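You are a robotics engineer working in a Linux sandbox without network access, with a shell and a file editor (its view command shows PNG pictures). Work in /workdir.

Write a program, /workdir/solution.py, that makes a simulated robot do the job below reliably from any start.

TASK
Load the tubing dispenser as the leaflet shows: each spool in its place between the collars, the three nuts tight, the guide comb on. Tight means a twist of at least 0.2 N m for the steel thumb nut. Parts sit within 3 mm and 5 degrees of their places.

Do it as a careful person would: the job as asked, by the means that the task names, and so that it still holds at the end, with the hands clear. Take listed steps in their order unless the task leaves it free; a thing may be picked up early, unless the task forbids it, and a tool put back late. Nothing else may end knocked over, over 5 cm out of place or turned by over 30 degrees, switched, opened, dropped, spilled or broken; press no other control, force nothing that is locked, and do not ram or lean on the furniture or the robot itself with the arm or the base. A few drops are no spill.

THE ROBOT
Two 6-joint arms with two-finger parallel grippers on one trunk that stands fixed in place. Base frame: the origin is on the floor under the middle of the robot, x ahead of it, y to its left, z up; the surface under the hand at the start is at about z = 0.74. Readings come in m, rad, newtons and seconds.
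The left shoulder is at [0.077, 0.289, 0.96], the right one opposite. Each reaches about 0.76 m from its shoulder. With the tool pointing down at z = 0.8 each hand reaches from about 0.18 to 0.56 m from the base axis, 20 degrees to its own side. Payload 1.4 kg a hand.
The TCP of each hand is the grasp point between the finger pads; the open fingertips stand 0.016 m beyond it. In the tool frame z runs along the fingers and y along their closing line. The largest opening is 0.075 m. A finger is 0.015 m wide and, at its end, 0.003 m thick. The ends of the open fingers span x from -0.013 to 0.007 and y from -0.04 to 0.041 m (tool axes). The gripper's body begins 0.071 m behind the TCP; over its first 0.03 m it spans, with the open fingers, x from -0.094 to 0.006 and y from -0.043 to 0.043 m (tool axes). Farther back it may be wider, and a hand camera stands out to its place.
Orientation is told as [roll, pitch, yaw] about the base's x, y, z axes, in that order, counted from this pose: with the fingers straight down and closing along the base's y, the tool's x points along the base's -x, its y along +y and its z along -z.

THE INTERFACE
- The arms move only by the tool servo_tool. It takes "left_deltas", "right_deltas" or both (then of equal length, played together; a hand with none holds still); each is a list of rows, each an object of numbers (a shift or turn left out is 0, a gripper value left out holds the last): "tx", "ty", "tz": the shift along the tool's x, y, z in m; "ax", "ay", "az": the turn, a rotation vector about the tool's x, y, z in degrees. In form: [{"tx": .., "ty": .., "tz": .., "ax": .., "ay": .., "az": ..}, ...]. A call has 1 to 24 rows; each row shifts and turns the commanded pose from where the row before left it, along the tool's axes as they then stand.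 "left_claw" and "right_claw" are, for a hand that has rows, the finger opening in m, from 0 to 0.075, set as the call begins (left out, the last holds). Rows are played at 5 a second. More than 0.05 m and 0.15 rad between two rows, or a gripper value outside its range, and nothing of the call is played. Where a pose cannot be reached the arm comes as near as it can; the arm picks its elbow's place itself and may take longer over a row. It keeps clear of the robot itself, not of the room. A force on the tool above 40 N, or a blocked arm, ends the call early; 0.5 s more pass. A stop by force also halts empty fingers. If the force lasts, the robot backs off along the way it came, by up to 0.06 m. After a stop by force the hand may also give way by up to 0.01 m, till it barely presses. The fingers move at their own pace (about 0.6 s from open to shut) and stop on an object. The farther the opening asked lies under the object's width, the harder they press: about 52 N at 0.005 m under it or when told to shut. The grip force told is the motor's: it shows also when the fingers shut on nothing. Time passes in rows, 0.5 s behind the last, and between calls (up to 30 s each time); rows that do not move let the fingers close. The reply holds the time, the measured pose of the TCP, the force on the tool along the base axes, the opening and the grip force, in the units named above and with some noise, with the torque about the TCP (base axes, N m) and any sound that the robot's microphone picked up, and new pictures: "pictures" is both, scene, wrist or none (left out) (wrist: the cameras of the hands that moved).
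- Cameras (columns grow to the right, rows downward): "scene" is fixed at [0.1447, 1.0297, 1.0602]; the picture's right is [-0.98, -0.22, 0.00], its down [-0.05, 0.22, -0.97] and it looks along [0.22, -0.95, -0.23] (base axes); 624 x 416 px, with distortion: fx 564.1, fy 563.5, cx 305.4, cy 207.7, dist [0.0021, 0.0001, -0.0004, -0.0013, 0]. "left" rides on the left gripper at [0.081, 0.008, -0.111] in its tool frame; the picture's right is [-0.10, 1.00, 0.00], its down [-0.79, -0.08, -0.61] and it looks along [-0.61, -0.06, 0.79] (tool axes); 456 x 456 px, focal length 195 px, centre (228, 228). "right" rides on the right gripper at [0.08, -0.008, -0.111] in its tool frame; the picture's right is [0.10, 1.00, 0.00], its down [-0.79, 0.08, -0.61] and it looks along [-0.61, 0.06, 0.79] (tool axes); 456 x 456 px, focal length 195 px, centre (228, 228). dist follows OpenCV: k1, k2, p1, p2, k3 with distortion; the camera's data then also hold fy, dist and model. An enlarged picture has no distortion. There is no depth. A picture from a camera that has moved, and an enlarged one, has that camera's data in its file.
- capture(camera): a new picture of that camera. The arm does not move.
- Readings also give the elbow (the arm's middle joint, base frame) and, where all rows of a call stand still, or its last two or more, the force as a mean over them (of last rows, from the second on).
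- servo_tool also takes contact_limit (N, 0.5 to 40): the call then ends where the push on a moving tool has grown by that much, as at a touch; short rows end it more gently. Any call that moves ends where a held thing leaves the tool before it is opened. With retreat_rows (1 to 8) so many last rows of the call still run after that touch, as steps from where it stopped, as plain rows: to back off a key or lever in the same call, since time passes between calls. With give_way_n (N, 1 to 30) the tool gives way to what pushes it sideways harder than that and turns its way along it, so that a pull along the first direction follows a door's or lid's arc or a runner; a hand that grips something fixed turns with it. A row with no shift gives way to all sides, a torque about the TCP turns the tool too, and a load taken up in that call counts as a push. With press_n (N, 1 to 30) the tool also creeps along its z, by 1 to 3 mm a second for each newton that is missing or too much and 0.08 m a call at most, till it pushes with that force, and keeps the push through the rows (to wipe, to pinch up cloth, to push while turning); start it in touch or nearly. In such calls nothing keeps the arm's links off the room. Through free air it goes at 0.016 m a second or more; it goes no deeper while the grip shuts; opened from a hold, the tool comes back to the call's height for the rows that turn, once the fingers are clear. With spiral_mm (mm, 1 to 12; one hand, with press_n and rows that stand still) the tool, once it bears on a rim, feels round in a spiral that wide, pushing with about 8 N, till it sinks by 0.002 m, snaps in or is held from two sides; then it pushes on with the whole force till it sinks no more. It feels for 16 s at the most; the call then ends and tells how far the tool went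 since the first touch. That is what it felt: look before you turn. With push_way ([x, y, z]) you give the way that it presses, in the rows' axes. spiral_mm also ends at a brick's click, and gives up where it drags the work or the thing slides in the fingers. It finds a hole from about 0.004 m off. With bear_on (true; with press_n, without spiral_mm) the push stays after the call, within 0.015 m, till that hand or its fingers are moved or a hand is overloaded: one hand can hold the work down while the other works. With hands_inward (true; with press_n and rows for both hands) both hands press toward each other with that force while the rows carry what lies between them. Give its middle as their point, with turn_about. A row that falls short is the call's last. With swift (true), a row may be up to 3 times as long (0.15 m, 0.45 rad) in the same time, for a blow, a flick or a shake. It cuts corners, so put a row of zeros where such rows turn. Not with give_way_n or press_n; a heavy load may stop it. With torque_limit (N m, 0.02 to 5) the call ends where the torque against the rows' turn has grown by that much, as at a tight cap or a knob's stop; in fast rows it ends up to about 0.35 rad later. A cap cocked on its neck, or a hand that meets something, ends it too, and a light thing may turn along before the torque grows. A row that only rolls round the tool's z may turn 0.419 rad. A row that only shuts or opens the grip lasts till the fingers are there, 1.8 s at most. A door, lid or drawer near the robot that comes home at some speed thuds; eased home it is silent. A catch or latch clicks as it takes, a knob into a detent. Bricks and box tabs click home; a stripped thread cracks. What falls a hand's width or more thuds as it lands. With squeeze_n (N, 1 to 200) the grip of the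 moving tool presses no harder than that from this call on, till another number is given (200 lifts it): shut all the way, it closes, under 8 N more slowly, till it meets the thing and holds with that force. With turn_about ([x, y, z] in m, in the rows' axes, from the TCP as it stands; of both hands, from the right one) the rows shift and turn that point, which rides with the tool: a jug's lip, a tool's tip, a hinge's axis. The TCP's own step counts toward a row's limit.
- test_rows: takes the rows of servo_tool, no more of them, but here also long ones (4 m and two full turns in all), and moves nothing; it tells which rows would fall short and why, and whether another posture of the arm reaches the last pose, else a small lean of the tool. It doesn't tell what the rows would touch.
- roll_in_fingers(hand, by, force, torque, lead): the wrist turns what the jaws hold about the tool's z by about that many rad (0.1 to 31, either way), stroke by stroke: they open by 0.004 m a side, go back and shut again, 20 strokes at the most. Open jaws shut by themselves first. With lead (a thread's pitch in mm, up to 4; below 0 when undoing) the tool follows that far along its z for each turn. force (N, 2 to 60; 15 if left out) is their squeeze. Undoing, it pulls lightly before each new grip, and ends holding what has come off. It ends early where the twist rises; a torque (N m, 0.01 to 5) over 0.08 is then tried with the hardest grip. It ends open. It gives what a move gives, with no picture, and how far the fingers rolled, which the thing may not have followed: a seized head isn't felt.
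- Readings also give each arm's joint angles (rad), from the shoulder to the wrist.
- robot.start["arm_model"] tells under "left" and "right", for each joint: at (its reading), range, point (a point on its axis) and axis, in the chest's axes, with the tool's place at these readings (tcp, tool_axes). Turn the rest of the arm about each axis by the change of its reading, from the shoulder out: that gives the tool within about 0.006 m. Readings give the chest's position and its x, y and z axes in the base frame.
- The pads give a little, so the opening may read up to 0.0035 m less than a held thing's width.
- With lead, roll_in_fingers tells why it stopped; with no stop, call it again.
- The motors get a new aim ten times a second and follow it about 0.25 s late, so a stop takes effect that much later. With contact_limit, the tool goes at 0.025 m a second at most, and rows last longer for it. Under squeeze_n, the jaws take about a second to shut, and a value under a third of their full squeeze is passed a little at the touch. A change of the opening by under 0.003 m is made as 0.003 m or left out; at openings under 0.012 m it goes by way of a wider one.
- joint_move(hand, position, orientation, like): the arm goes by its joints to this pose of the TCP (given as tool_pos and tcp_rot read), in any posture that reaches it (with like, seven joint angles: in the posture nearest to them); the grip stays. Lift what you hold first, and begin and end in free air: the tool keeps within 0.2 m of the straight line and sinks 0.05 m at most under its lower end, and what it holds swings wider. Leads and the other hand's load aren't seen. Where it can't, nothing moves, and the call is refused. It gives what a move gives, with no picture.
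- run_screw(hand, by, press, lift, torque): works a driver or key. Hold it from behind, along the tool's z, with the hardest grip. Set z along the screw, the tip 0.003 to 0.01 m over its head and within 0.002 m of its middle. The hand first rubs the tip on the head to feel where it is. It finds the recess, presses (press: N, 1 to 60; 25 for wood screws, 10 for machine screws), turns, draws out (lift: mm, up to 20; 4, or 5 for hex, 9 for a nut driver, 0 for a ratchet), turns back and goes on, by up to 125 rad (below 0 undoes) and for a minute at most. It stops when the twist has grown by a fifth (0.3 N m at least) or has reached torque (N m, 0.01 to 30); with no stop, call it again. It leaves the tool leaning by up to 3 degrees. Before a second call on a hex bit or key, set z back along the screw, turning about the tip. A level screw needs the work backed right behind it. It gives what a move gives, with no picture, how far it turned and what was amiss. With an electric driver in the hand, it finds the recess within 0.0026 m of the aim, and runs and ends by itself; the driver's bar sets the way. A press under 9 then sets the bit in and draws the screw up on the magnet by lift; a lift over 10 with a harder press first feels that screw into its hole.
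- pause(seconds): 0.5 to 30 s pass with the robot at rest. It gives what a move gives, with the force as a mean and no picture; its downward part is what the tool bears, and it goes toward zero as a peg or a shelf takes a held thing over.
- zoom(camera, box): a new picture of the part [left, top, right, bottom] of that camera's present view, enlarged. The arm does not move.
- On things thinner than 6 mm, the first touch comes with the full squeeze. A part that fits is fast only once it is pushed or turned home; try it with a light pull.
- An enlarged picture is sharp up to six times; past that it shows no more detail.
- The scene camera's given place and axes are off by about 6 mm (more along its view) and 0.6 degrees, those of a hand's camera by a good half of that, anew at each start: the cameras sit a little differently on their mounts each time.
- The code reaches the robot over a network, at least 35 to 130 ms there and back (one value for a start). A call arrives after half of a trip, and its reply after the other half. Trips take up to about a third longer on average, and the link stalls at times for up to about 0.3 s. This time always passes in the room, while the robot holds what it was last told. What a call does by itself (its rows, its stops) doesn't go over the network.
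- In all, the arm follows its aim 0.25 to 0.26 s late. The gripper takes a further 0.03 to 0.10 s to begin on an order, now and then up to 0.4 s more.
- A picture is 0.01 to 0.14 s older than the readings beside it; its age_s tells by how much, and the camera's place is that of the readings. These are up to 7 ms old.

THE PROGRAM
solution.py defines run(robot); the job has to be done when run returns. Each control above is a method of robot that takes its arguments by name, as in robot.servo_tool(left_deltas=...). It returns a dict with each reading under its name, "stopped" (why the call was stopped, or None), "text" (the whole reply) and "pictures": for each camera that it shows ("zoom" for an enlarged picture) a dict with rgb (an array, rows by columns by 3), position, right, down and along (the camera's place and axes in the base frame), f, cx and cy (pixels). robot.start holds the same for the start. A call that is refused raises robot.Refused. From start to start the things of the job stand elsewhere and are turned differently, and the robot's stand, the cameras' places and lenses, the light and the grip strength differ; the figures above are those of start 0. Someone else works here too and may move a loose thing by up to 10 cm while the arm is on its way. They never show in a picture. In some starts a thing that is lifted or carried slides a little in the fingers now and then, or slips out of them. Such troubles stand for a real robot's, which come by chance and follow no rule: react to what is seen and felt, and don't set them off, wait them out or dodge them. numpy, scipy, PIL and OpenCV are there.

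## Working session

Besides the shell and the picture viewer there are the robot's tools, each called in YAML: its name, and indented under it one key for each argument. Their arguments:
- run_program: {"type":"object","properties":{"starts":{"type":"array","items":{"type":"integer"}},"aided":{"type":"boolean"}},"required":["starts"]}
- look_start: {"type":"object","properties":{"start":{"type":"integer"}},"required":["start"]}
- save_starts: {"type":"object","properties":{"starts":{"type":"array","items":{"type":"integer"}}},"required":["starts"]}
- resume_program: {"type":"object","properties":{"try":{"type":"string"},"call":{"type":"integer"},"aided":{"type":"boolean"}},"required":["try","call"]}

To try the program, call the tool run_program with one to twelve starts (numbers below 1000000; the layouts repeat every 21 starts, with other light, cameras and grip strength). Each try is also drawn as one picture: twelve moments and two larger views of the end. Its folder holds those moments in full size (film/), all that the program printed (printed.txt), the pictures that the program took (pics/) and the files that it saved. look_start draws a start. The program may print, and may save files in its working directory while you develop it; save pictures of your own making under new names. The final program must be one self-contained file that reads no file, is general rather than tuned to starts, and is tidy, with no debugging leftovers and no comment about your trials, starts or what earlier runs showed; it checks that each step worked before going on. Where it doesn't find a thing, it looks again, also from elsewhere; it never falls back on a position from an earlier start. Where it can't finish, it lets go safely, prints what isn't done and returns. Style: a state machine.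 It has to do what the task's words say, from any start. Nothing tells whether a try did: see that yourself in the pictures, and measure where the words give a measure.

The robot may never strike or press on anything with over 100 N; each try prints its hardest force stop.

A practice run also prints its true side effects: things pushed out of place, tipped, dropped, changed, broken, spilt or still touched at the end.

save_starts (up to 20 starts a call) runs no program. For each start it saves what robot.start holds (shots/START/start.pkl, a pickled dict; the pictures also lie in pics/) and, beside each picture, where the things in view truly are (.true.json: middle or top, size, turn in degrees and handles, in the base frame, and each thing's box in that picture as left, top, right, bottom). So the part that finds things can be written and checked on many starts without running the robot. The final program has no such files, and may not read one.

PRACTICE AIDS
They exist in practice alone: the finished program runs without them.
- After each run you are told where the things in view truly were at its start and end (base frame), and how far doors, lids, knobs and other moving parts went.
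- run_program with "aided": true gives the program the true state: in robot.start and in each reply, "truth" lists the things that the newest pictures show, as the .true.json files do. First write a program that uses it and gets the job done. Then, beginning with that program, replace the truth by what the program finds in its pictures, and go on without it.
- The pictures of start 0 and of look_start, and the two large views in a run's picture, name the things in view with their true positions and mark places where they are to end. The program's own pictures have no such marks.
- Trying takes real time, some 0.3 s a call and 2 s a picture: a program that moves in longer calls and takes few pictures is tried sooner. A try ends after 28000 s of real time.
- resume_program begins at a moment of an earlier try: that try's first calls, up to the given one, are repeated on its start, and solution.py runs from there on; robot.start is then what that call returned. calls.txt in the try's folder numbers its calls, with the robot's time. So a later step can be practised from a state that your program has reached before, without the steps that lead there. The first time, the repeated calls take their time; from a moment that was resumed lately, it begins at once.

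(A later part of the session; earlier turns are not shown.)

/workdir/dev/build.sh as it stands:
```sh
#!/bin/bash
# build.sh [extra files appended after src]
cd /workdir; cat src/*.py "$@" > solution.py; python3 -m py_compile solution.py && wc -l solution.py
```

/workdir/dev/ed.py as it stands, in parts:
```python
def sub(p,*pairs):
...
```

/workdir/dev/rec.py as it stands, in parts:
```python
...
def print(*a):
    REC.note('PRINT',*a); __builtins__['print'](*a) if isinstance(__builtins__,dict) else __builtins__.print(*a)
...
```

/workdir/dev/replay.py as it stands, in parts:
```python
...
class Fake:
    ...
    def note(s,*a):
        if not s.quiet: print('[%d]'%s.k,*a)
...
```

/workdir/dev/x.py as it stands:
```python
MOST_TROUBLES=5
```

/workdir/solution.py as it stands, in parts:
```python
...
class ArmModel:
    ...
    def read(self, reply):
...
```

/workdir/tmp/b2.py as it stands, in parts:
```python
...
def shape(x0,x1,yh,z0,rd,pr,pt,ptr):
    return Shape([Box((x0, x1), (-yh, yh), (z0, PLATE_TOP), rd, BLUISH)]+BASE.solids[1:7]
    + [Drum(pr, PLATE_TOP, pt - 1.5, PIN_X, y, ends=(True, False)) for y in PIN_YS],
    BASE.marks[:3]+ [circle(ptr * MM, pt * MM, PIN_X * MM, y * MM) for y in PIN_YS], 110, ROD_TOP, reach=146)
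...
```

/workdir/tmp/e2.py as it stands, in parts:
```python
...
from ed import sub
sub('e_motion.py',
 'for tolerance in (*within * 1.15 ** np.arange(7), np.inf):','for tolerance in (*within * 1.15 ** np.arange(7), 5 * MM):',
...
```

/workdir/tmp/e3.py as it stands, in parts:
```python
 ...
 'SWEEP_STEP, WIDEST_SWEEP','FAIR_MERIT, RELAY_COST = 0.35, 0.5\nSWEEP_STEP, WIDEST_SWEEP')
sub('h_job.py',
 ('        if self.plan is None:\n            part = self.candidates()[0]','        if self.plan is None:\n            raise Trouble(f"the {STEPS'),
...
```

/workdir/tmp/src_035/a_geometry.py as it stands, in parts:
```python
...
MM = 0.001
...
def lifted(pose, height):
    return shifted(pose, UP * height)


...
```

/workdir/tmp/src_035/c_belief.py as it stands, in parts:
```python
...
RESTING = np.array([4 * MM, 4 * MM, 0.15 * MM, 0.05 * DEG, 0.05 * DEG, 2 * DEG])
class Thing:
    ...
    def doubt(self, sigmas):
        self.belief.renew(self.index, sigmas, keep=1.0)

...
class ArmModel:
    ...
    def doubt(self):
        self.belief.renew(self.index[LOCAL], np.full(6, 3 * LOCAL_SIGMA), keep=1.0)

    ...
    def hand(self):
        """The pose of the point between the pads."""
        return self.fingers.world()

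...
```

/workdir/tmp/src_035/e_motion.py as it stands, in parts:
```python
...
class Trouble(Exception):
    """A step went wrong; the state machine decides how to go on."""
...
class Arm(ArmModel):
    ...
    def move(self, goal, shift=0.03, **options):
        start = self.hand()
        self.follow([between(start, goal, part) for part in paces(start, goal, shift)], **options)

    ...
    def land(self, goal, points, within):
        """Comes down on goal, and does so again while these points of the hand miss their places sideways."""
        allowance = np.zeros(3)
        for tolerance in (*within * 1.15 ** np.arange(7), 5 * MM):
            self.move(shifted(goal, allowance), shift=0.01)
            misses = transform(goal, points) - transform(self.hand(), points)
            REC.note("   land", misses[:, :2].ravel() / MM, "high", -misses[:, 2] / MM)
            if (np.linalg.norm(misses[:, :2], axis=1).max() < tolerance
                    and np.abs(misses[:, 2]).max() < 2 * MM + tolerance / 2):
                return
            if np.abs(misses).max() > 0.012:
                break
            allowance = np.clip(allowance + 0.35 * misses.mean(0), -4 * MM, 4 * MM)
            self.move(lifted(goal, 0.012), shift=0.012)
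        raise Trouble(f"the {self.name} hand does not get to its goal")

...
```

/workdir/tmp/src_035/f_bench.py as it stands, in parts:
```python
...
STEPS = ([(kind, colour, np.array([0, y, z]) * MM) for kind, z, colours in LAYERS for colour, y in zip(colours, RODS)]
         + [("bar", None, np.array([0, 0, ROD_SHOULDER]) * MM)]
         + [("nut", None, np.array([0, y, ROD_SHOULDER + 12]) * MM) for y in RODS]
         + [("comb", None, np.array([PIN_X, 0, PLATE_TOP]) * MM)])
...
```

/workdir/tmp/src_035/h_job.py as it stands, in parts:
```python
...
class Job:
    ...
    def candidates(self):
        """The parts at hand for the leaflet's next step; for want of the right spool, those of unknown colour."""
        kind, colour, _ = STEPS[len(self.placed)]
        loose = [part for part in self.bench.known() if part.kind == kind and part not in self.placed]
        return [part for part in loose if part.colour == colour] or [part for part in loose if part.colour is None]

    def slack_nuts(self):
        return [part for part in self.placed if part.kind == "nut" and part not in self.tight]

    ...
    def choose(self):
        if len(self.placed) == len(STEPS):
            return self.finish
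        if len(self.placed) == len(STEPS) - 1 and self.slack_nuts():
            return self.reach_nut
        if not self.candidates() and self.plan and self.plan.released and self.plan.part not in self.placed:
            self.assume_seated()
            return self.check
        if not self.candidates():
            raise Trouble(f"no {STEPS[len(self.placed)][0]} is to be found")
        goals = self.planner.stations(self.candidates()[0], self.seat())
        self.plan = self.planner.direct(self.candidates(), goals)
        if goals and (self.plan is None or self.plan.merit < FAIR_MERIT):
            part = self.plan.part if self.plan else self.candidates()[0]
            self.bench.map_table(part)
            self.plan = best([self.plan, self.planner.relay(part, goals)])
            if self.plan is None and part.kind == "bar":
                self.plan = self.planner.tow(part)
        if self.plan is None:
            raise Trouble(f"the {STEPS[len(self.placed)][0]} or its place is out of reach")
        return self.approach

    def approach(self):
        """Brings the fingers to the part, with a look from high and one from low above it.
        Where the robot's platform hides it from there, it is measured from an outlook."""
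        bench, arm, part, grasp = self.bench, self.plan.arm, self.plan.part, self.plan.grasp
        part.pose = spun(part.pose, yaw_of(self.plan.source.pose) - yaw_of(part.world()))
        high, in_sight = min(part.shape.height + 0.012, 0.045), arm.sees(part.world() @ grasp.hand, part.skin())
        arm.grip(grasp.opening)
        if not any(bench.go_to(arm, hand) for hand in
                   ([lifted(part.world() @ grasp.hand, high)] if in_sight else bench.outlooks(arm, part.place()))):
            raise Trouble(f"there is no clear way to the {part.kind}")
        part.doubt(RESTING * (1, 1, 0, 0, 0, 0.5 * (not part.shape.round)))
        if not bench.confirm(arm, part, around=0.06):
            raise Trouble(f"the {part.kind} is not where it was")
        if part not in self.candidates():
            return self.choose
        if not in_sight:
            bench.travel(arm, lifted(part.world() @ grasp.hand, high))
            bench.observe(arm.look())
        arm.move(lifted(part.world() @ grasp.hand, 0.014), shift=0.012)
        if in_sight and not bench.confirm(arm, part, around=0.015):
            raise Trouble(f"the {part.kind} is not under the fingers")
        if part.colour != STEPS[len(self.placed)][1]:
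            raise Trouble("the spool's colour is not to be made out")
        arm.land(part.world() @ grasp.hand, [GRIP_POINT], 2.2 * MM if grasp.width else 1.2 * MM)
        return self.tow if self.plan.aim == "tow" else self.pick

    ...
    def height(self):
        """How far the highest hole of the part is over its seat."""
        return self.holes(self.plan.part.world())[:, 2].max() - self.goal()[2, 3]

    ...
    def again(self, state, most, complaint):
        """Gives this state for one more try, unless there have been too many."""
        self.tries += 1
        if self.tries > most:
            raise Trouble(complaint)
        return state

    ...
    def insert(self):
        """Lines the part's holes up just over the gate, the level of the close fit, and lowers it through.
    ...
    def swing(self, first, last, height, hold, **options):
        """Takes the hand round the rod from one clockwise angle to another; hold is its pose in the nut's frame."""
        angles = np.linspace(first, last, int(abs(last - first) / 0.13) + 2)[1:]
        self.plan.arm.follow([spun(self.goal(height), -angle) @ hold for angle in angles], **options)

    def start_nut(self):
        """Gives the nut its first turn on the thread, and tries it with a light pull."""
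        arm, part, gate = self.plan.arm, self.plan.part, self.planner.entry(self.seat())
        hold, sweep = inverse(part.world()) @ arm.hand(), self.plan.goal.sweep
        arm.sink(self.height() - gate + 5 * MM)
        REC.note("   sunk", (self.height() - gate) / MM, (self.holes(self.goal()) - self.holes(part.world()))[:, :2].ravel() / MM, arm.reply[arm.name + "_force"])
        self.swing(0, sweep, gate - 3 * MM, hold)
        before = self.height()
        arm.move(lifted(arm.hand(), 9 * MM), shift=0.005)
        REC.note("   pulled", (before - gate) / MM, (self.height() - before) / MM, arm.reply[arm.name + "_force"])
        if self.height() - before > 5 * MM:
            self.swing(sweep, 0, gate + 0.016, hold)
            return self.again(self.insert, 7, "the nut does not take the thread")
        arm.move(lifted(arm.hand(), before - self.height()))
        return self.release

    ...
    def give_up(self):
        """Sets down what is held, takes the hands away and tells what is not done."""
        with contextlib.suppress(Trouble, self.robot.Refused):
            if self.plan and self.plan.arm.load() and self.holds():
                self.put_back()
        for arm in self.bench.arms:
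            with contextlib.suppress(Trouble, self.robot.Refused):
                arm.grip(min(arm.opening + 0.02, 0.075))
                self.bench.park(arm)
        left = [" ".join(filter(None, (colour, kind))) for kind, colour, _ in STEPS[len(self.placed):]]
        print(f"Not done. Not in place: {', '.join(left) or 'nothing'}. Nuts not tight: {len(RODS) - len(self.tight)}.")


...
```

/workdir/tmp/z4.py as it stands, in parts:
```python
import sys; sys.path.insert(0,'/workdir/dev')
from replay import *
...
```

```bash
cd /workdir; cat > tmp/e1.py <<'E'
import sys; sys.path.insert(0,'/workdir/dev')
from ed import sub
sub('h_job.py',
'''        if not self.candidates():
            raise Trouble(f"no {STEPS[len(self.placed)][0]} is to be found")
''','''        if not self.candidates():
            for part in self.bench.parts:
                part.colour = None
            raise Trouble(f"no {self.names()[0]} is to be found")
''',
'''    def slack_nuts(self):
''','''    def names(self):
        """What the parts are called that are still to go on."""
        return [" ".join(filter(None, (colour, kind))) for kind, colour, _ in STEPS[len(self.placed):]]

    def slack_nuts(self):
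''',
'''            raise Trouble(f"the {STEPS[len(self.placed)][0]} or its place is out of reach")
''','''            raise Trouble(f"the {self.names()[0]} or its place is out of reach")
''',
'''        left = [" ".join(filter(None, (colour, kind))) for kind, colour, _ in STEPS[len(self.placed):]]
        print(f"Not done. Not in place: {', '.join(left) or 'nothing'}. Nuts''','''        print(f"Not done. Not in place: {', '.join(self.names()) or 'nothing'}. Nuts''',
'''        part.doubt(RESTING * (1, 1, 0, 0, 0, 0.5 * (not part.shape.round)))
''','''        part.doubt(RESTING * (1, 1, 0, 0, 0, 0.5 * (not part.shape.round)))
        part.colour = None
''',
'''        arm.move(lifted(arm.hand(), 9 * MM), shift=0.005)
        REC.note("   pulled", (before - gate) / MM, (self.height() - before) / MM, arm.reply[arm.name + "_force"])
        if self.height() - before > 5 * MM:
            self.swing(sweep, 0, gate + 0.016, hold)
            return self.again(self.insert, 7, "the nut does not take the thread")
''','''        for _ in range(2):
            arm.move(lifted(arm.hand(), 9 * MM), shift=0.005)
            REC.note("   pulled", (before - gate) / MM, (self.height() - before) / MM, arm.reply[arm.name + "_force"])
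            if self.height() - before > 4.5 * MM:
                self.swing(sweep, 0, gate + 0.016, hold)
                return self.again(self.insert, 7, "the nut does not take the thread")
''',
'''and tries it with a light pull.''','''and tries it with two light pulls.''')
sub('e_motion.py','if np.abs(misses).max() > 0.012:','if np.abs(misses).max() > 0.016:')
E
python tmp/e1.py; cat src/a_geometry.py src/b_shapes.py src/c_belief.py
```

```text
"""Loads the tubing dispenser as its leaflet shows.

The arms are soft and their readings are degrees off, so all fine work is steered by the hand
cameras: one Kalman filter holds the errors of both arms and the poses of all things, and is
corrected by fitting the things' edges to each picture. A state machine takes the leaflet's
steps one by one, and checks each before it goes on.
"""
import contextlib
import functools
import itertools

import cv2
import numpy as np

MM = 0.001
DEG = np.pi / 180
UP = np.array([0.0, 0.0, 1.0])
TABLE = 0.74


# ---------------------------------------------------------------- frames (4 x 4 matrices)

def rot(vector):
    return cv2.Rodrigues(np.array(vector, float))[0]


def rotvec(matrix):
    return cv2.Rodrigues(np.ascontiguousarray(matrix[:3, :3]))[0].ravel()


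def frame(place=(0, 0, 0), axes=np.eye(3)):
    pose = np.eye(4)
    pose[:3, :3], pose[:3, 3] = axes, place
    return pose


def standing(x, y, z, yaw=0.0):
    return frame((x, y, z), rot(UP * yaw))


def inverse(pose):
    return frame(-pose[:3, 3] @ pose[:3, :3], pose[:3, :3].T)


def transform(pose, points):
    return np.asarray(points) @ pose[:3, :3].T + pose[:3, 3]


def shifted(pose, shift):
    return frame(pose[:3, 3] + shift, pose[:3, :3])


def lifted(pose, height):
    return shifted(pose, UP * height)


def turned(pose, vector, about):
    turn = rot(vector)
    return frame(about + turn @ (pose[:3, 3] - about), turn @ pose[:3, :3])


def between(first, last, part):
    turn = rotvec(first[:3, :3].T @ last[:3, :3])
    return frame(first[:3, 3] + part * (last[:3, 3] - first[:3, 3]), first[:3, :3] @ rot(part * turn))


def gap(first, last):
    """Distance and angle between two poses."""
    return length(last[:3, 3] - first[:3, 3]), length(rotvec(first[:3, :3].T @ last[:3, :3]))


def length(vector):
    return float(np.linalg.norm(vector))


def wrap(angle, period=2 * np.pi):
    return (angle + period / 2) % period - period / 2


def yaw_of(pose):
    return np.arctan2(-pose[0, 1], pose[1, 1])


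def lean_of(pose):
    return np.arccos(np.clip(pose[2, 2], -1, 1))


def angles_of(hand):
    """Roll, pitch and yaw of a hand, as the robot tells them."""
    turn = hand[:3, :3] @ hand_axes(0, 0)
    return np.array([np.arctan2(turn[2, 1], turn[2, 2]), -np.arcsin(turn[2, 0]), np.arctan2(turn[1, 0], turn[0, 0])])


def hand_axes(yaw, tilt):
    """Tool axes with a level closing line and the fingers tilted from straight down toward yaw."""
    return rot(UP * yaw) @ rot((0, -tilt, 0)) @ np.diag([-1.0, 1.0, -1.0])


def twists(points, axes):
    """Velocity at the origin and spin (6 x n) of unit turns about these axes through these points."""
    return np.concatenate([np.cross(points, axes), axes], axis=-1).T


def free_twists(pose, axes):
    """Twists of the shifts along, and the turns about, these axes at the origin of pose."""
    return np.hstack([np.vstack([axes, np.zeros((3, 3))]), twists(pose[:3, 3], axes.T)])


# ---------------------------------------------------------------- kinematics of one arm

SHOULDER = np.array([0.06, 0.3, 0.96])
SHOULDER_OUT, UPPER_ARM, FOREARM, WRIST, ELBOW_BEND = 0.02, 0.264, 0.2522, 0.0741, 0.2402
WRIST_TO_TCP, WRIST_MOTOR = np.array([0.0439, 0.0, 0.1662]), 0.056
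LOWEST = np.array([-2.583, -1.536, 0.035, -1.536, 0.035, -2.059])
HIGHEST = np.array([3.019, 2.059, 3.054, 1.536, 3.107, 2.059])
LINK_WEIGHTS = np.array([13.7, 9.8, 4.4, 3.9, 5.9])


def arm_plane(azimuth):
    cos, sin = np.cos(azimuth), np.sin(azimuth)
    return np.array([cos, sin, 0.0]), np.array([-sin, cos, 0.0])


def forward(q, side):
    """Tool pose, and a point on and the direction of each joint's axis; side is 1 on the left."""
    out, across = arm_plane(-side * q[0])

    def ray(angle):
        return np.sin(angle) * out + np.cos(angle) * UP

    root = SHOULDER * (1, side, 1)
    shoulder = root + SHOULDER_OUT * out
    elbow = shoulder + UPPER_ARM * ray(q[1])
    knuckle = elbow + FOREARM * ray(q[1] + q[2] - ELBOW_BEND)
    pitch = q[1] + q[2] + q[3]
    wrist = knuckle + WRIST * ray(pitch)
    swing = side * ray(pitch - np.pi / 2)
    axes = (rot(swing * (q[4] - np.pi / 2)) @ np.stack([-side * swing, across, ray(pitch)], 1)
            @ rot(-side * q[5] * UP))
    return (frame(wrist + axes @ WRIST_TO_TCP, axes),
            np.array([root, shoulder, elbow, knuckle, wrist, wrist]),
            np.array([-side * UP, across, across, across, swing, -side * axes[:, 2]]))


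def backward(pose, side):
    """Joint angles for a tool pose, and how much farther the arm could stretch."""
    axes = pose[:3, :3]
    wrist = pose[:3, 3] - axes @ WRIST_TO_TCP - SHOULDER * (1, side, 1)
    azimuth = np.arctan2(wrist[1], wrist[0])
    out, across = arm_plane(azimuth)
    pitch = np.arctan2(axes[:, 2] @ out, axes[2, 2]) % (2 * np.pi)
    along, normal = np.sin(pitch) * out + np.cos(pitch) * UP, np.sin(pitch) * UP - np.cos(pitch) * out
    swing = np.arcsin(np.clip(axes[:, 2] @ across, -1, 1))
    far, high = wrist @ out - SHOULDER_OUT - WRIST * np.sin(pitch), wrist[2] - WRIST * np.cos(pitch)
    span = np.hypot(far, high)
    bend = np.arccos(np.clip((span ** 2 - UPPER_ARM ** 2 - FOREARM ** 2) / (2 * UPPER_ARM * FOREARM), -1, 1))
    raised = np.arctan2(far, high) - np.arctan2(FOREARM * np.sin(bend), UPPER_ARM + FOREARM * np.cos(bend))
    roll = (rot(normal * swing) @ np.stack([-normal, across, along], 1)).T @ axes
    q = np.array([-side * azimuth, raised, bend + ELBOW_BEND, pitch - raised - bend - ELBOW_BEND,
                  np.pi / 2 + side * swing, -side * np.arctan2(roll[1, 0], roll[0, 0])])
    return q, UPPER_ARM + FOREARM - span


def skeleton(hand, side):
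    """Points along the links of the arm, and in the motor that stands out from its wrist."""
    _, (_, shoulder, elbow, knuckle, wrist, _), axes = forward(backward(hand, side)[0], side)
    motor = wrist + WRIST_MOTOR * side * axes[4]
    links = (shoulder, elbow, 8), (elbow, knuckle, 9), (knuckle, wrist, 4), (knuckle, motor, 4), (wrist, motor, 3)
    return np.vstack([np.linspace(*link)[1:] for link in links])


def gravity_torques(q, side):
    pose, points, axes = forward(q, side)
    centres = np.vstack([(points[1:4] + points[2:5]) / 2, points[4] + np.outer([0.02, 0.075], pose[:3, 2])])
    levers = centres[None] - points[:, None]
    torques = levers[..., 0] * axes[:, 1:2] - levers[..., 1] * axes[:, :1]
    return (np.triu(torques, -1) * LINK_WEIGHTS).sum(1)


# ---------------------------------------------------------------- shapes

class Drum:
    """An upright cylinder."""

    def __init__(self, radius, low, high, x=0.0, y=0.0, ends=(True, True)):
        self.radius, self.low, self.high = radius * MM, low * MM, high * MM
        self.middle, self.ends = np.array([x, y]) * MM, ends

    def outlines(self, eye):
        lines = [circle(self.radius, z, *self.middle) for z, seen in zip((self.low, self.high), self.ends) if seen]
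        away = eye[:2] - self.middle
        if length(away) > self.radius:
            for sign in (-1, 1):
                angle = np.arctan2(away[1], away[0]) + sign * np.arccos(self.radius / length(away))
                x, y = self.middle + self.radius * np.array([np.cos(angle), np.sin(angle)])
                lines.append(straight((x, y, self.low), (x, y, self.high), (np.cos(angle), np.sin(angle), 0)))
        return lines

    def hides(self, points, eye, grow):
        start, way = points[:, :2] - self.middle, eye - points
        a, b = (way[:, :2] ** 2).sum(1) + 1e-12, (start * way[:, :2]).sum(1)
        root = np.sqrt(np.maximum(b * b - a * ((start ** 2).sum(1) - (self.radius + grow) ** 2), 0))
        caps = np.sort((np.array([self.low - grow, self.high + grow]) - points[:, 2]) / (way[:, 2] + 1e-12), 0)
        return np.maximum((-b - root) / a, caps[0]).clip(0) < np.minimum((-b + root) / a, caps[1]).clip(None, 1)

    def distance(self, points):
        sideways = np.linalg.norm(points[:, :2] - self.middle, axis=1) - self.radius
        return outside(np.stack([sideways, np.maximum(self.low - points[:, 2], points[:, 2] - self.high)], 1))


class Block:
    """A convex solid, given by its faces' outward normals and their distances from the origin."""

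    def __init__(self, normals, offsets):
        scale = np.linalg.norm(normals, axis=1)
        self.normals, self.offsets = np.array(normals) / scale[:, None], np.array(offsets) * MM / scale

    def outlines(self, eye):
        return []

    def hides(self, points, eye, grow):
        rate = (eye - points) @ self.normals.T + 1e-12
        crossing = (self.offsets + grow[:, None] - points @ self.normals.T) / rate
        return np.where(rate < 0, crossing, 0).max(1).clip(0) < np.where(rate > 0, crossing, 1).min(1).clip(None, 1)

    def distance(self, points):
        return outside(points @ self.normals.T - self.offsets)


class Box(Block):
    """A box. If its edges are rounded, only its contour is sought; a tint is the colour that ends there."""

    def __init__(self, xs, ys, zs, rounding=0.0, tint=None):
        self.limits, self.rounding, self.tint = np.array([xs, ys, zs]) * MM, rounding * MM, tint
        offsets = np.array([-xs[0], -ys[0], -zs[0], xs[1], ys[1], zs[1]])
        super().__init__(np.vstack([-np.eye(3), np.eye(3)]), offsets - 0.3 * rounding)

    def outlines(self, eye):
        lines, core = [], self.limits + (self.rounding, -self.rounding)
        for along, a, b in ((0, 1, 2), (1, 2, 0), (2, 0, 1)):
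            for i, j in ((0, 0), (0, 1), (1, 0), (1, 1)):
                ends, out = np.zeros((2, 3)), np.zeros(3)
                ends[:, along], ends[:, a], ends[:, b] = core[along], core[a, i], core[b, j]
                out[a], out[b] = 2 * i - 1, 2 * j - 1
                facing = np.count_nonzero((eye - ends[0]) * out > 0)
                if facing == 1 or (facing == 2 and not self.rounding):
                    normal = np.cross(eye - ends[0], np.eye(3)[along])
                    normal *= np.sign(normal @ out) / length(normal)
                    lines.append(straight(*ends + self.rounding * normal, out, self.tint))
        return lines


def outside(excesses):
    return np.linalg.norm(excesses.clip(0), axis=1) + excesses.max(1).clip(None, 0)


def line(points, tangents, outward, tint=None):
    """Edge samples as rows of: point, tangent, outward direction, colour that falls off outward."""
    columns = points, tangents, outward, (0, 0, 0) if tint is None else tint
    return np.hstack([np.broadcast_to(column, points.shape) for column in columns])


def circle(radius, z, x=0.0, y=0.0):
    angles = np.linspace(0, 2 * np.pi, int(16 + 1.4 * radius / MM), endpoint=False)
    outward = np.stack([np.cos(angles), np.sin(angles), 0 * angles], 1)
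    return line((x, y, z) + radius * outward, np.cross(UP, outward), outward)


def straight(start, end, outward, tint=None):
    span = np.subtract(end, start)
    count = int(np.clip(length(span) / (2.5 * MM), 2, 40))
    return line(start + np.outer((np.arange(count) + 0.5) / count, span), span / length(span), outward, tint)


def lattice(*spans):
    """Points on the faces of a box whose spans are given in mm."""
    ticks = [np.linspace(low, high, int((high - low) / 8) + 2) for low, high in spans]
    points = np.stack(np.meshgrid(*ticks), -1).reshape(-1, 3)
    return points[((points == points.min(0)) | (points == points.max(0))).any(1)] * MM


class Shape:
    """Solids and further edges (holes, printed rings), about the middle of the thing's underside."""

    def __init__(self, solids, marks=(), width=0, height=0, reach=None, weight=0.0):
        self.solids, self.marks, self.weight = solids, list(marks), weight
        self.width, self.height = width * MM, height * MM
        self.round = reach is None
        self.reach = self.width / 2 if self.round else reach * MM
        if self.round:
            self.skin = np.vstack([circle(self.reach, z)[::2, :3] for z in (0, self.height / 2, self.height)])
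        else:
            self.skin = lattice((-width / 2, width / 2), (-reach, reach), (0, height))

    def outlines(self, eye):
        return [edge for solid in self.solids for edge in solid.outlines(eye)] + self.marks


def holes(radius, height, ys=(0,)):
    return [circle(radius * MM, z * MM, 0, y * MM) for y in ys for z in (0, height)]


def collar(width, height, weight):
    return Shape([Drum(width / 2, 0.7, height - 0.7)], holes(8, height) + holes(width / 2 - 0.7, height),
                 width, height, weight=weight)


def finger_solids(opening):
    """The fingers and the gripper's body in the tool's frame."""
    half = opening / 2 / MM
    solids = [Box((-100, 14), (-70, 70), (-100, -52))]
    for s in (-1, 1):
        sides = [(0, -s, 0), (1, 0, 0.11), (-1, 0, 0.66), (0, 0, 1), (0, 0, -1)]
        solids.append(Block(sides + [(0, s, 0.09)], [-half, 7.7, 18.2, 16, 15, half + 4.3]))
        solids.append(Block(sides + [(0, s, 0.42)], [-half, 8, 18.2, -15, 60, half - 0.7]))
    return solids


def finger_skin(opening):
    """Points on the fingers in the tool's frame."""
    return np.array([(x, sign * (opening / 2 / MM + y), z) for z in np.linspace(-56, 16, 10)
                     for x in np.linspace(0.66 * z - 18.2, 7.7 - 0.11 * z, 3 + int((16 - z) / 10))
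                     for y in (0, max(4.3 - 0.09 * z, -0.7 - 0.42 * z)) for sign in (-1, 1)]) * MM


def finger_shape(opening):
    """The outline of the fingers' ends as the hand's camera sees it."""
    corners = np.array([(-31.4, 0, -20.2), (-7.9, 0, 15.65), (5.85, 0, 15.9), (5.85, 2.87, 15.9),
                        (9.3, 5.6, -15.5), (10.4, 10.9, -31.2)]) * MM + (0, opening / 2, 0)
    marks = []
    for mirror in ((1, -1, 1), (1, 1, 1)):
        for start, end, outward in zip(corners, corners[1:], ((0, -1, 0), (0, -1, 0), UP, (0, 1, 0), (0, 1, 0))):
            trim = 0.15 * (end - start)
            marks.append(straight((start + trim) * mirror, (end - trim) * mirror, np.multiply(outward, mirror), DARK))
    return Shape([], marks, reach=60)


BODY_SKIN = np.vstack([lattice((-96, 12), (-48, 48), (-105, -55)), lattice((-78, -10), (-34, 34), (-200, -105))[::2],
                       lattice((12, 66), (-10, 10), (-120, -104)),
                       transform(frame((0.081, 0, -0.11), rot((0, -38 * DEG, 0))), lattice((-15, 15), (-24, 24), (-18, 12)))])
HAND_CORE = np.array([(-44, 0, -125), (-60, 0, -80), (-20, 0, -80), (-15, 0, -40), (0, 0, -10), (25, 0, -110), (70, 0, -110)]) * MM
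BLUISH, REDDISH, DARK = (-0.9, 0, 0.9), (0.9, -0.9, 0), (-0.58, -0.58, -0.58)
RODS = (88, 0, -88)
PLATE_TOP, ROD_SHOULDER, ROD_TOP = 12, 127, 146.5
PIN_X, PIN_YS, PIN_TOP = -50, (110, -110), 23.2
TEETH = [group + offset for group in (70, 0, -70) for offset in (-13, 0, 13)]

BASE = Shape(
    [Box((-65.3, 45.6), (-129.6, 129.6), (2.7, PLATE_TOP), 2, BLUISH)]
    + [Drum(5.85, PLATE_TOP, ROD_SHOULDER - 1.5, y=y, ends=(False, True)) for y in RODS]
    + [Drum(3.8, ROD_SHOULDER - 1, ROD_TOP - 2.5, y=y, ends=(False, False)) for y in RODS]
    + [Drum(3, PLATE_TOP, PIN_TOP - 1.5, PIN_X, y, ends=(True, False)) for y in PIN_YS],
    [circle(2.95 * MM, (ROD_TOP - 0.2) * MM, 0, y * MM) for y in RODS]
    + [circle(1.9 * MM, PIN_TOP * MM, PIN_X * MM, y * MM) for y in PIN_YS], 110, ROD_TOP, reach=146)
SPOOL = Shape([Drum(28, 34, 36), Drum(26.5, 2, 34, ends=(False, False)), Drum(28, 0, 2)],
              holes(8, 36) + holes(23.5, 36) + holes(26.9, 36), 56, 36, weight=0.55)
NUT = Shape([Drum(12.5, 5, 15, ends=(False, True)), Drum(8, 0, 5, ends=(False, False))], holes(4.35, 15), 26, 15,
            weight=0.55)
BAR = Shape([Box((-13, 13), (-108, 108), (0, 12))], holes(4.7, 12, RODS), 26, 12, reach=109, weight=1.5)
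COMB = Shape([Box((-8, 8), (-120, 120), (0, 12), 0.4, REDDISH)]
             + [Box((-4, 4), (y - 2.9, y + 2.9), (11, 30), 1) for y in TEETH],
             holes(3.6, 12, PIN_YS), 16, 30, reach=121, weight=0.9)
PLATFORM_FRONT = 172
PLATFORM = Shape([Box((-200, PLATFORM_FRONT), (-445, 445), (790, 865))], reach=480)
SHAPES = {"base": BASE, "brass collar": collar(26, 12, 0.5), "spacer": collar(28, 18, 0.15),
          "white collar": collar(32, 12, 0.1), "spool": SPOOL, "nut": NUT, "bar": BAR, "comb": COMB}

# ---------------------------------------------------------------- what is believed of arms and things

class Belief:
    """The joint covariance of the errors of all members: arms and things."""

    def __init__(self):
        self.cov, self.members = np.zeros((0, 0)), []

    def enrol(self, member, sigmas):
        known = len(self.cov)
        self.cov = np.pad(self.cov, (0, len(sigmas)))
        self.members.append(member)
        member.index = np.arange(known, len(self.cov))
        self.renew(member.index, sigmas)

    def renew(self, index, sigmas, keep=0.0):
        """Lets these errors keep only a part of what is known of them, and adds this much doubt."""
        self.cov[index, :] *= keep
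        self.cov[:, index] *= keep
        self.cov[index, index] += np.square(sigmas)

    def correct(self, step):
        for member in self.members:
            member.correct(step[member.index])

    def snapshot(self):
        return self.cov.copy(), [dict(vars(member)) for member in self.members]

    def restore(self, snapshot):
        self.cov = snapshot[0].copy()
        for member, state in zip(self.members, snapshot[1]):
            vars(member).update(state)


RESTING = np.array([4 * MM, 4 * MM, 0.15 * MM, 0.05 * DEG, 0.05 * DEG, 2 * DEG])


class Thing:
    """A rigid thing; its pose is told in the robot's frame, or in that of the arm or thing that holds it."""

    def __init__(self, belief, kind, shape):
        self.belief, self.kind, self.shape, self.colour = belief, kind, shape, None
        self.pose, self.holder, self.known = np.eye(4), None, False
        belief.enrol(self, RESTING)

    def settle(self, pose, sigmas=RESTING, holder=None):
        self.pose = pose if holder is None else inverse(holder.world()) @ pose
        self.holder, self.known = holder, True
        self.belief.renew(self.index, sigmas)

    def doubt(self, sigmas):
        self.belief.renew(self.index, sigmas, keep=1.0)

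    def correct(self, step):
        self.pose = frame(self.pose[:3, 3] + step[:3], rot(step[3:]) @ self.pose[:3, :3])

    def world(self):
        return self.pose if self.holder is None else self.holder.world() @ self.pose

    def place(self):
        return self.world()[:3, 3]

    def skin(self):
        return transform(self.world(), self.shape.skin)

    def distance(self, points):
        local = transform(inverse(self.world()), points)
        return min(solid.distance(local).min() for solid in self.shape.solids)

    def twists(self):
        """How the thing moves with each error of the belief."""
        if self.holder is None:
            matrix, axes = np.zeros((6, len(self.belief.cov))), np.eye(3)
        else:
            matrix, axes = self.holder.twists(), self.holder.world()[:3, :3]
        matrix[:, self.index] = free_twists(self.world(), axes)
        return matrix


CAMERA_MOUNTS = {"left": frame((0.0803, 0.008, -0.1103), rot((-0.4964, -0.5476, 1.6018))),
                 "right": frame((0.0807, -0.008, -0.1101), rot((-0.5332, -0.4842, 1.4155)))}
OFFSET, LOCAL, BACKLASH, SAG, STAND, MOUNT = (slice(6 * i, 6 * i + 6) for i in range(6))
LOCAL_SIGMA = 0.09 * DEG
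USUAL_ERRORS = np.concatenate([
    np.array([0, 0, 0, 1.5, 0, 0]) * DEG, np.zeros(6), np.array([-15, -4, -1, -3, -9, -6]) * DEG / 100,
    np.array([0, 0.05, 0.05, 0.4, 1, 0]) * DEG, [6 * MM, 0, 0, 0, -0.4 * DEG, 0], np.zeros(6)])
ERROR_SIGMAS = np.concatenate([
    np.array([0.7, 1, 1, 2.2, 1.6, 1.6]) * DEG, np.full(6, LOCAL_SIGMA), np.full(6, 0.04 * DEG),
    np.array([0.01, 0.05, 0.1, 0.4, 0.6, 0.01]) * DEG,
    [8 * MM, 4 * MM, 4 * MM], [0.4 * DEG] * 3, [3 * MM] * 3, [0.3 * DEG] * 3])


class ArmModel:
    """Where an arm truly is, given its joint readings and the errors learnt so far."""

    def __init__(self, belief, name):
        self.belief, self.name, self.side = belief, name, 1 if name == "left" else -1
        self.errors, self.way = USUAL_ERRORS.copy(), np.zeros(6)
        self.q, self.opening, self.reply = None, 0.075, None
        belief.enrol(self, ERROR_SIGMAS)
        self.fingers = Thing(belief, "fingers", finger_shape(self.opening))

    def read(self, reply):
        q = np.delete(reply[self.name + "_joint angles"], 2)
        pose, points, axes = forward(q, self.side)
        levers = np.cross(axes, pose[:3, 3] - points)
        q += levers @ np.linalg.solve(levers.T @ levers + 0.01 * np.eye(3), reply[self.name + "_tool_pos"] - pose[:3, 3])
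        if self.q is not None and np.abs(q - self.q).max() > 0.0025:
            keep = 0.9 * np.exp(-length(q - self.q) / 0.6)
            self.errors[LOCAL] *= keep
            self.belief.renew(self.index[LOCAL], np.full(6, LOCAL_SIGMA * np.sqrt(1 - keep ** 2)), keep)
            self.way = np.clip(self.way + (q - self.q) / 0.003, -1, 1)
        self.q, self.opening, self.reply = q, reply[self.name + "_opening"], reply

    def correct(self, step):
        self.errors = self.errors + step

    def doubt(self):
        self.belief.renew(self.index[LOCAL], np.full(6, 3 * LOCAL_SIGMA), keep=1.0)

    def misreading(self, q, way):
        errors = self.errors
        return errors[OFFSET] + errors[LOCAL] + errors[BACKLASH] * way + errors[SAG] * gravity_torques(q, self.side)

    def stand(self):
        errors = self.errors[STAND]
        return turned(frame(errors[:3]), errors[3:], SHOULDER * (1, self.side, 1))

    def world(self):
        return self.stand() @ forward(self.q + self.misreading(self.q, self.way), self.side)[0]

    def hand(self):
        """The pose of the point between the pads."""
        return self.fingers.world()

    def mount(self):
        errors = self.errors[MOUNT]
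        return turned(shifted(CAMERA_MOUNTS[self.name], errors[:3]), errors[3:],
                      CAMERA_MOUNTS[self.name][:3, 3] + errors[:3])

    def camera(self):
        return self.world() @ self.mount()

    def solve(self, hand, way=0.0):
        """The readings at which the hand truly has this pose, and the reach to spare."""
        q, spare = backward(inverse(self.stand()) @ hand @ inverse(self.fingers.pose), self.side)
        q = q - self.misreading(q, way)
        return q, min(spare, 0.15 * (q - LOWEST).min(), 0.15 * (HIGHEST - q).min())

    def twists(self, of_camera=False):
        _, points, axes = forward(self.q + self.misreading(self.q, self.way), self.side)
        joints = twists(points, axes)
        matrix = np.zeros((6, len(self.belief.cov)))
        matrix[:, self.index] = np.hstack([
            joints, joints, joints * self.way, joints * gravity_torques(self.q, self.side),
            free_twists(frame(points[0]), np.eye(3)), free_twists(self.camera(), self.world()[:3, :3]) * of_camera])
        return matrix
```

```bash
cd /workdir; dev/build.sh dev/rec.py dev/x.py; python -c "import ast;ast.parse(open('solution.py').read())"; wc -l solution.py
```

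```text
2025 solution.py
2025 solution.py
```

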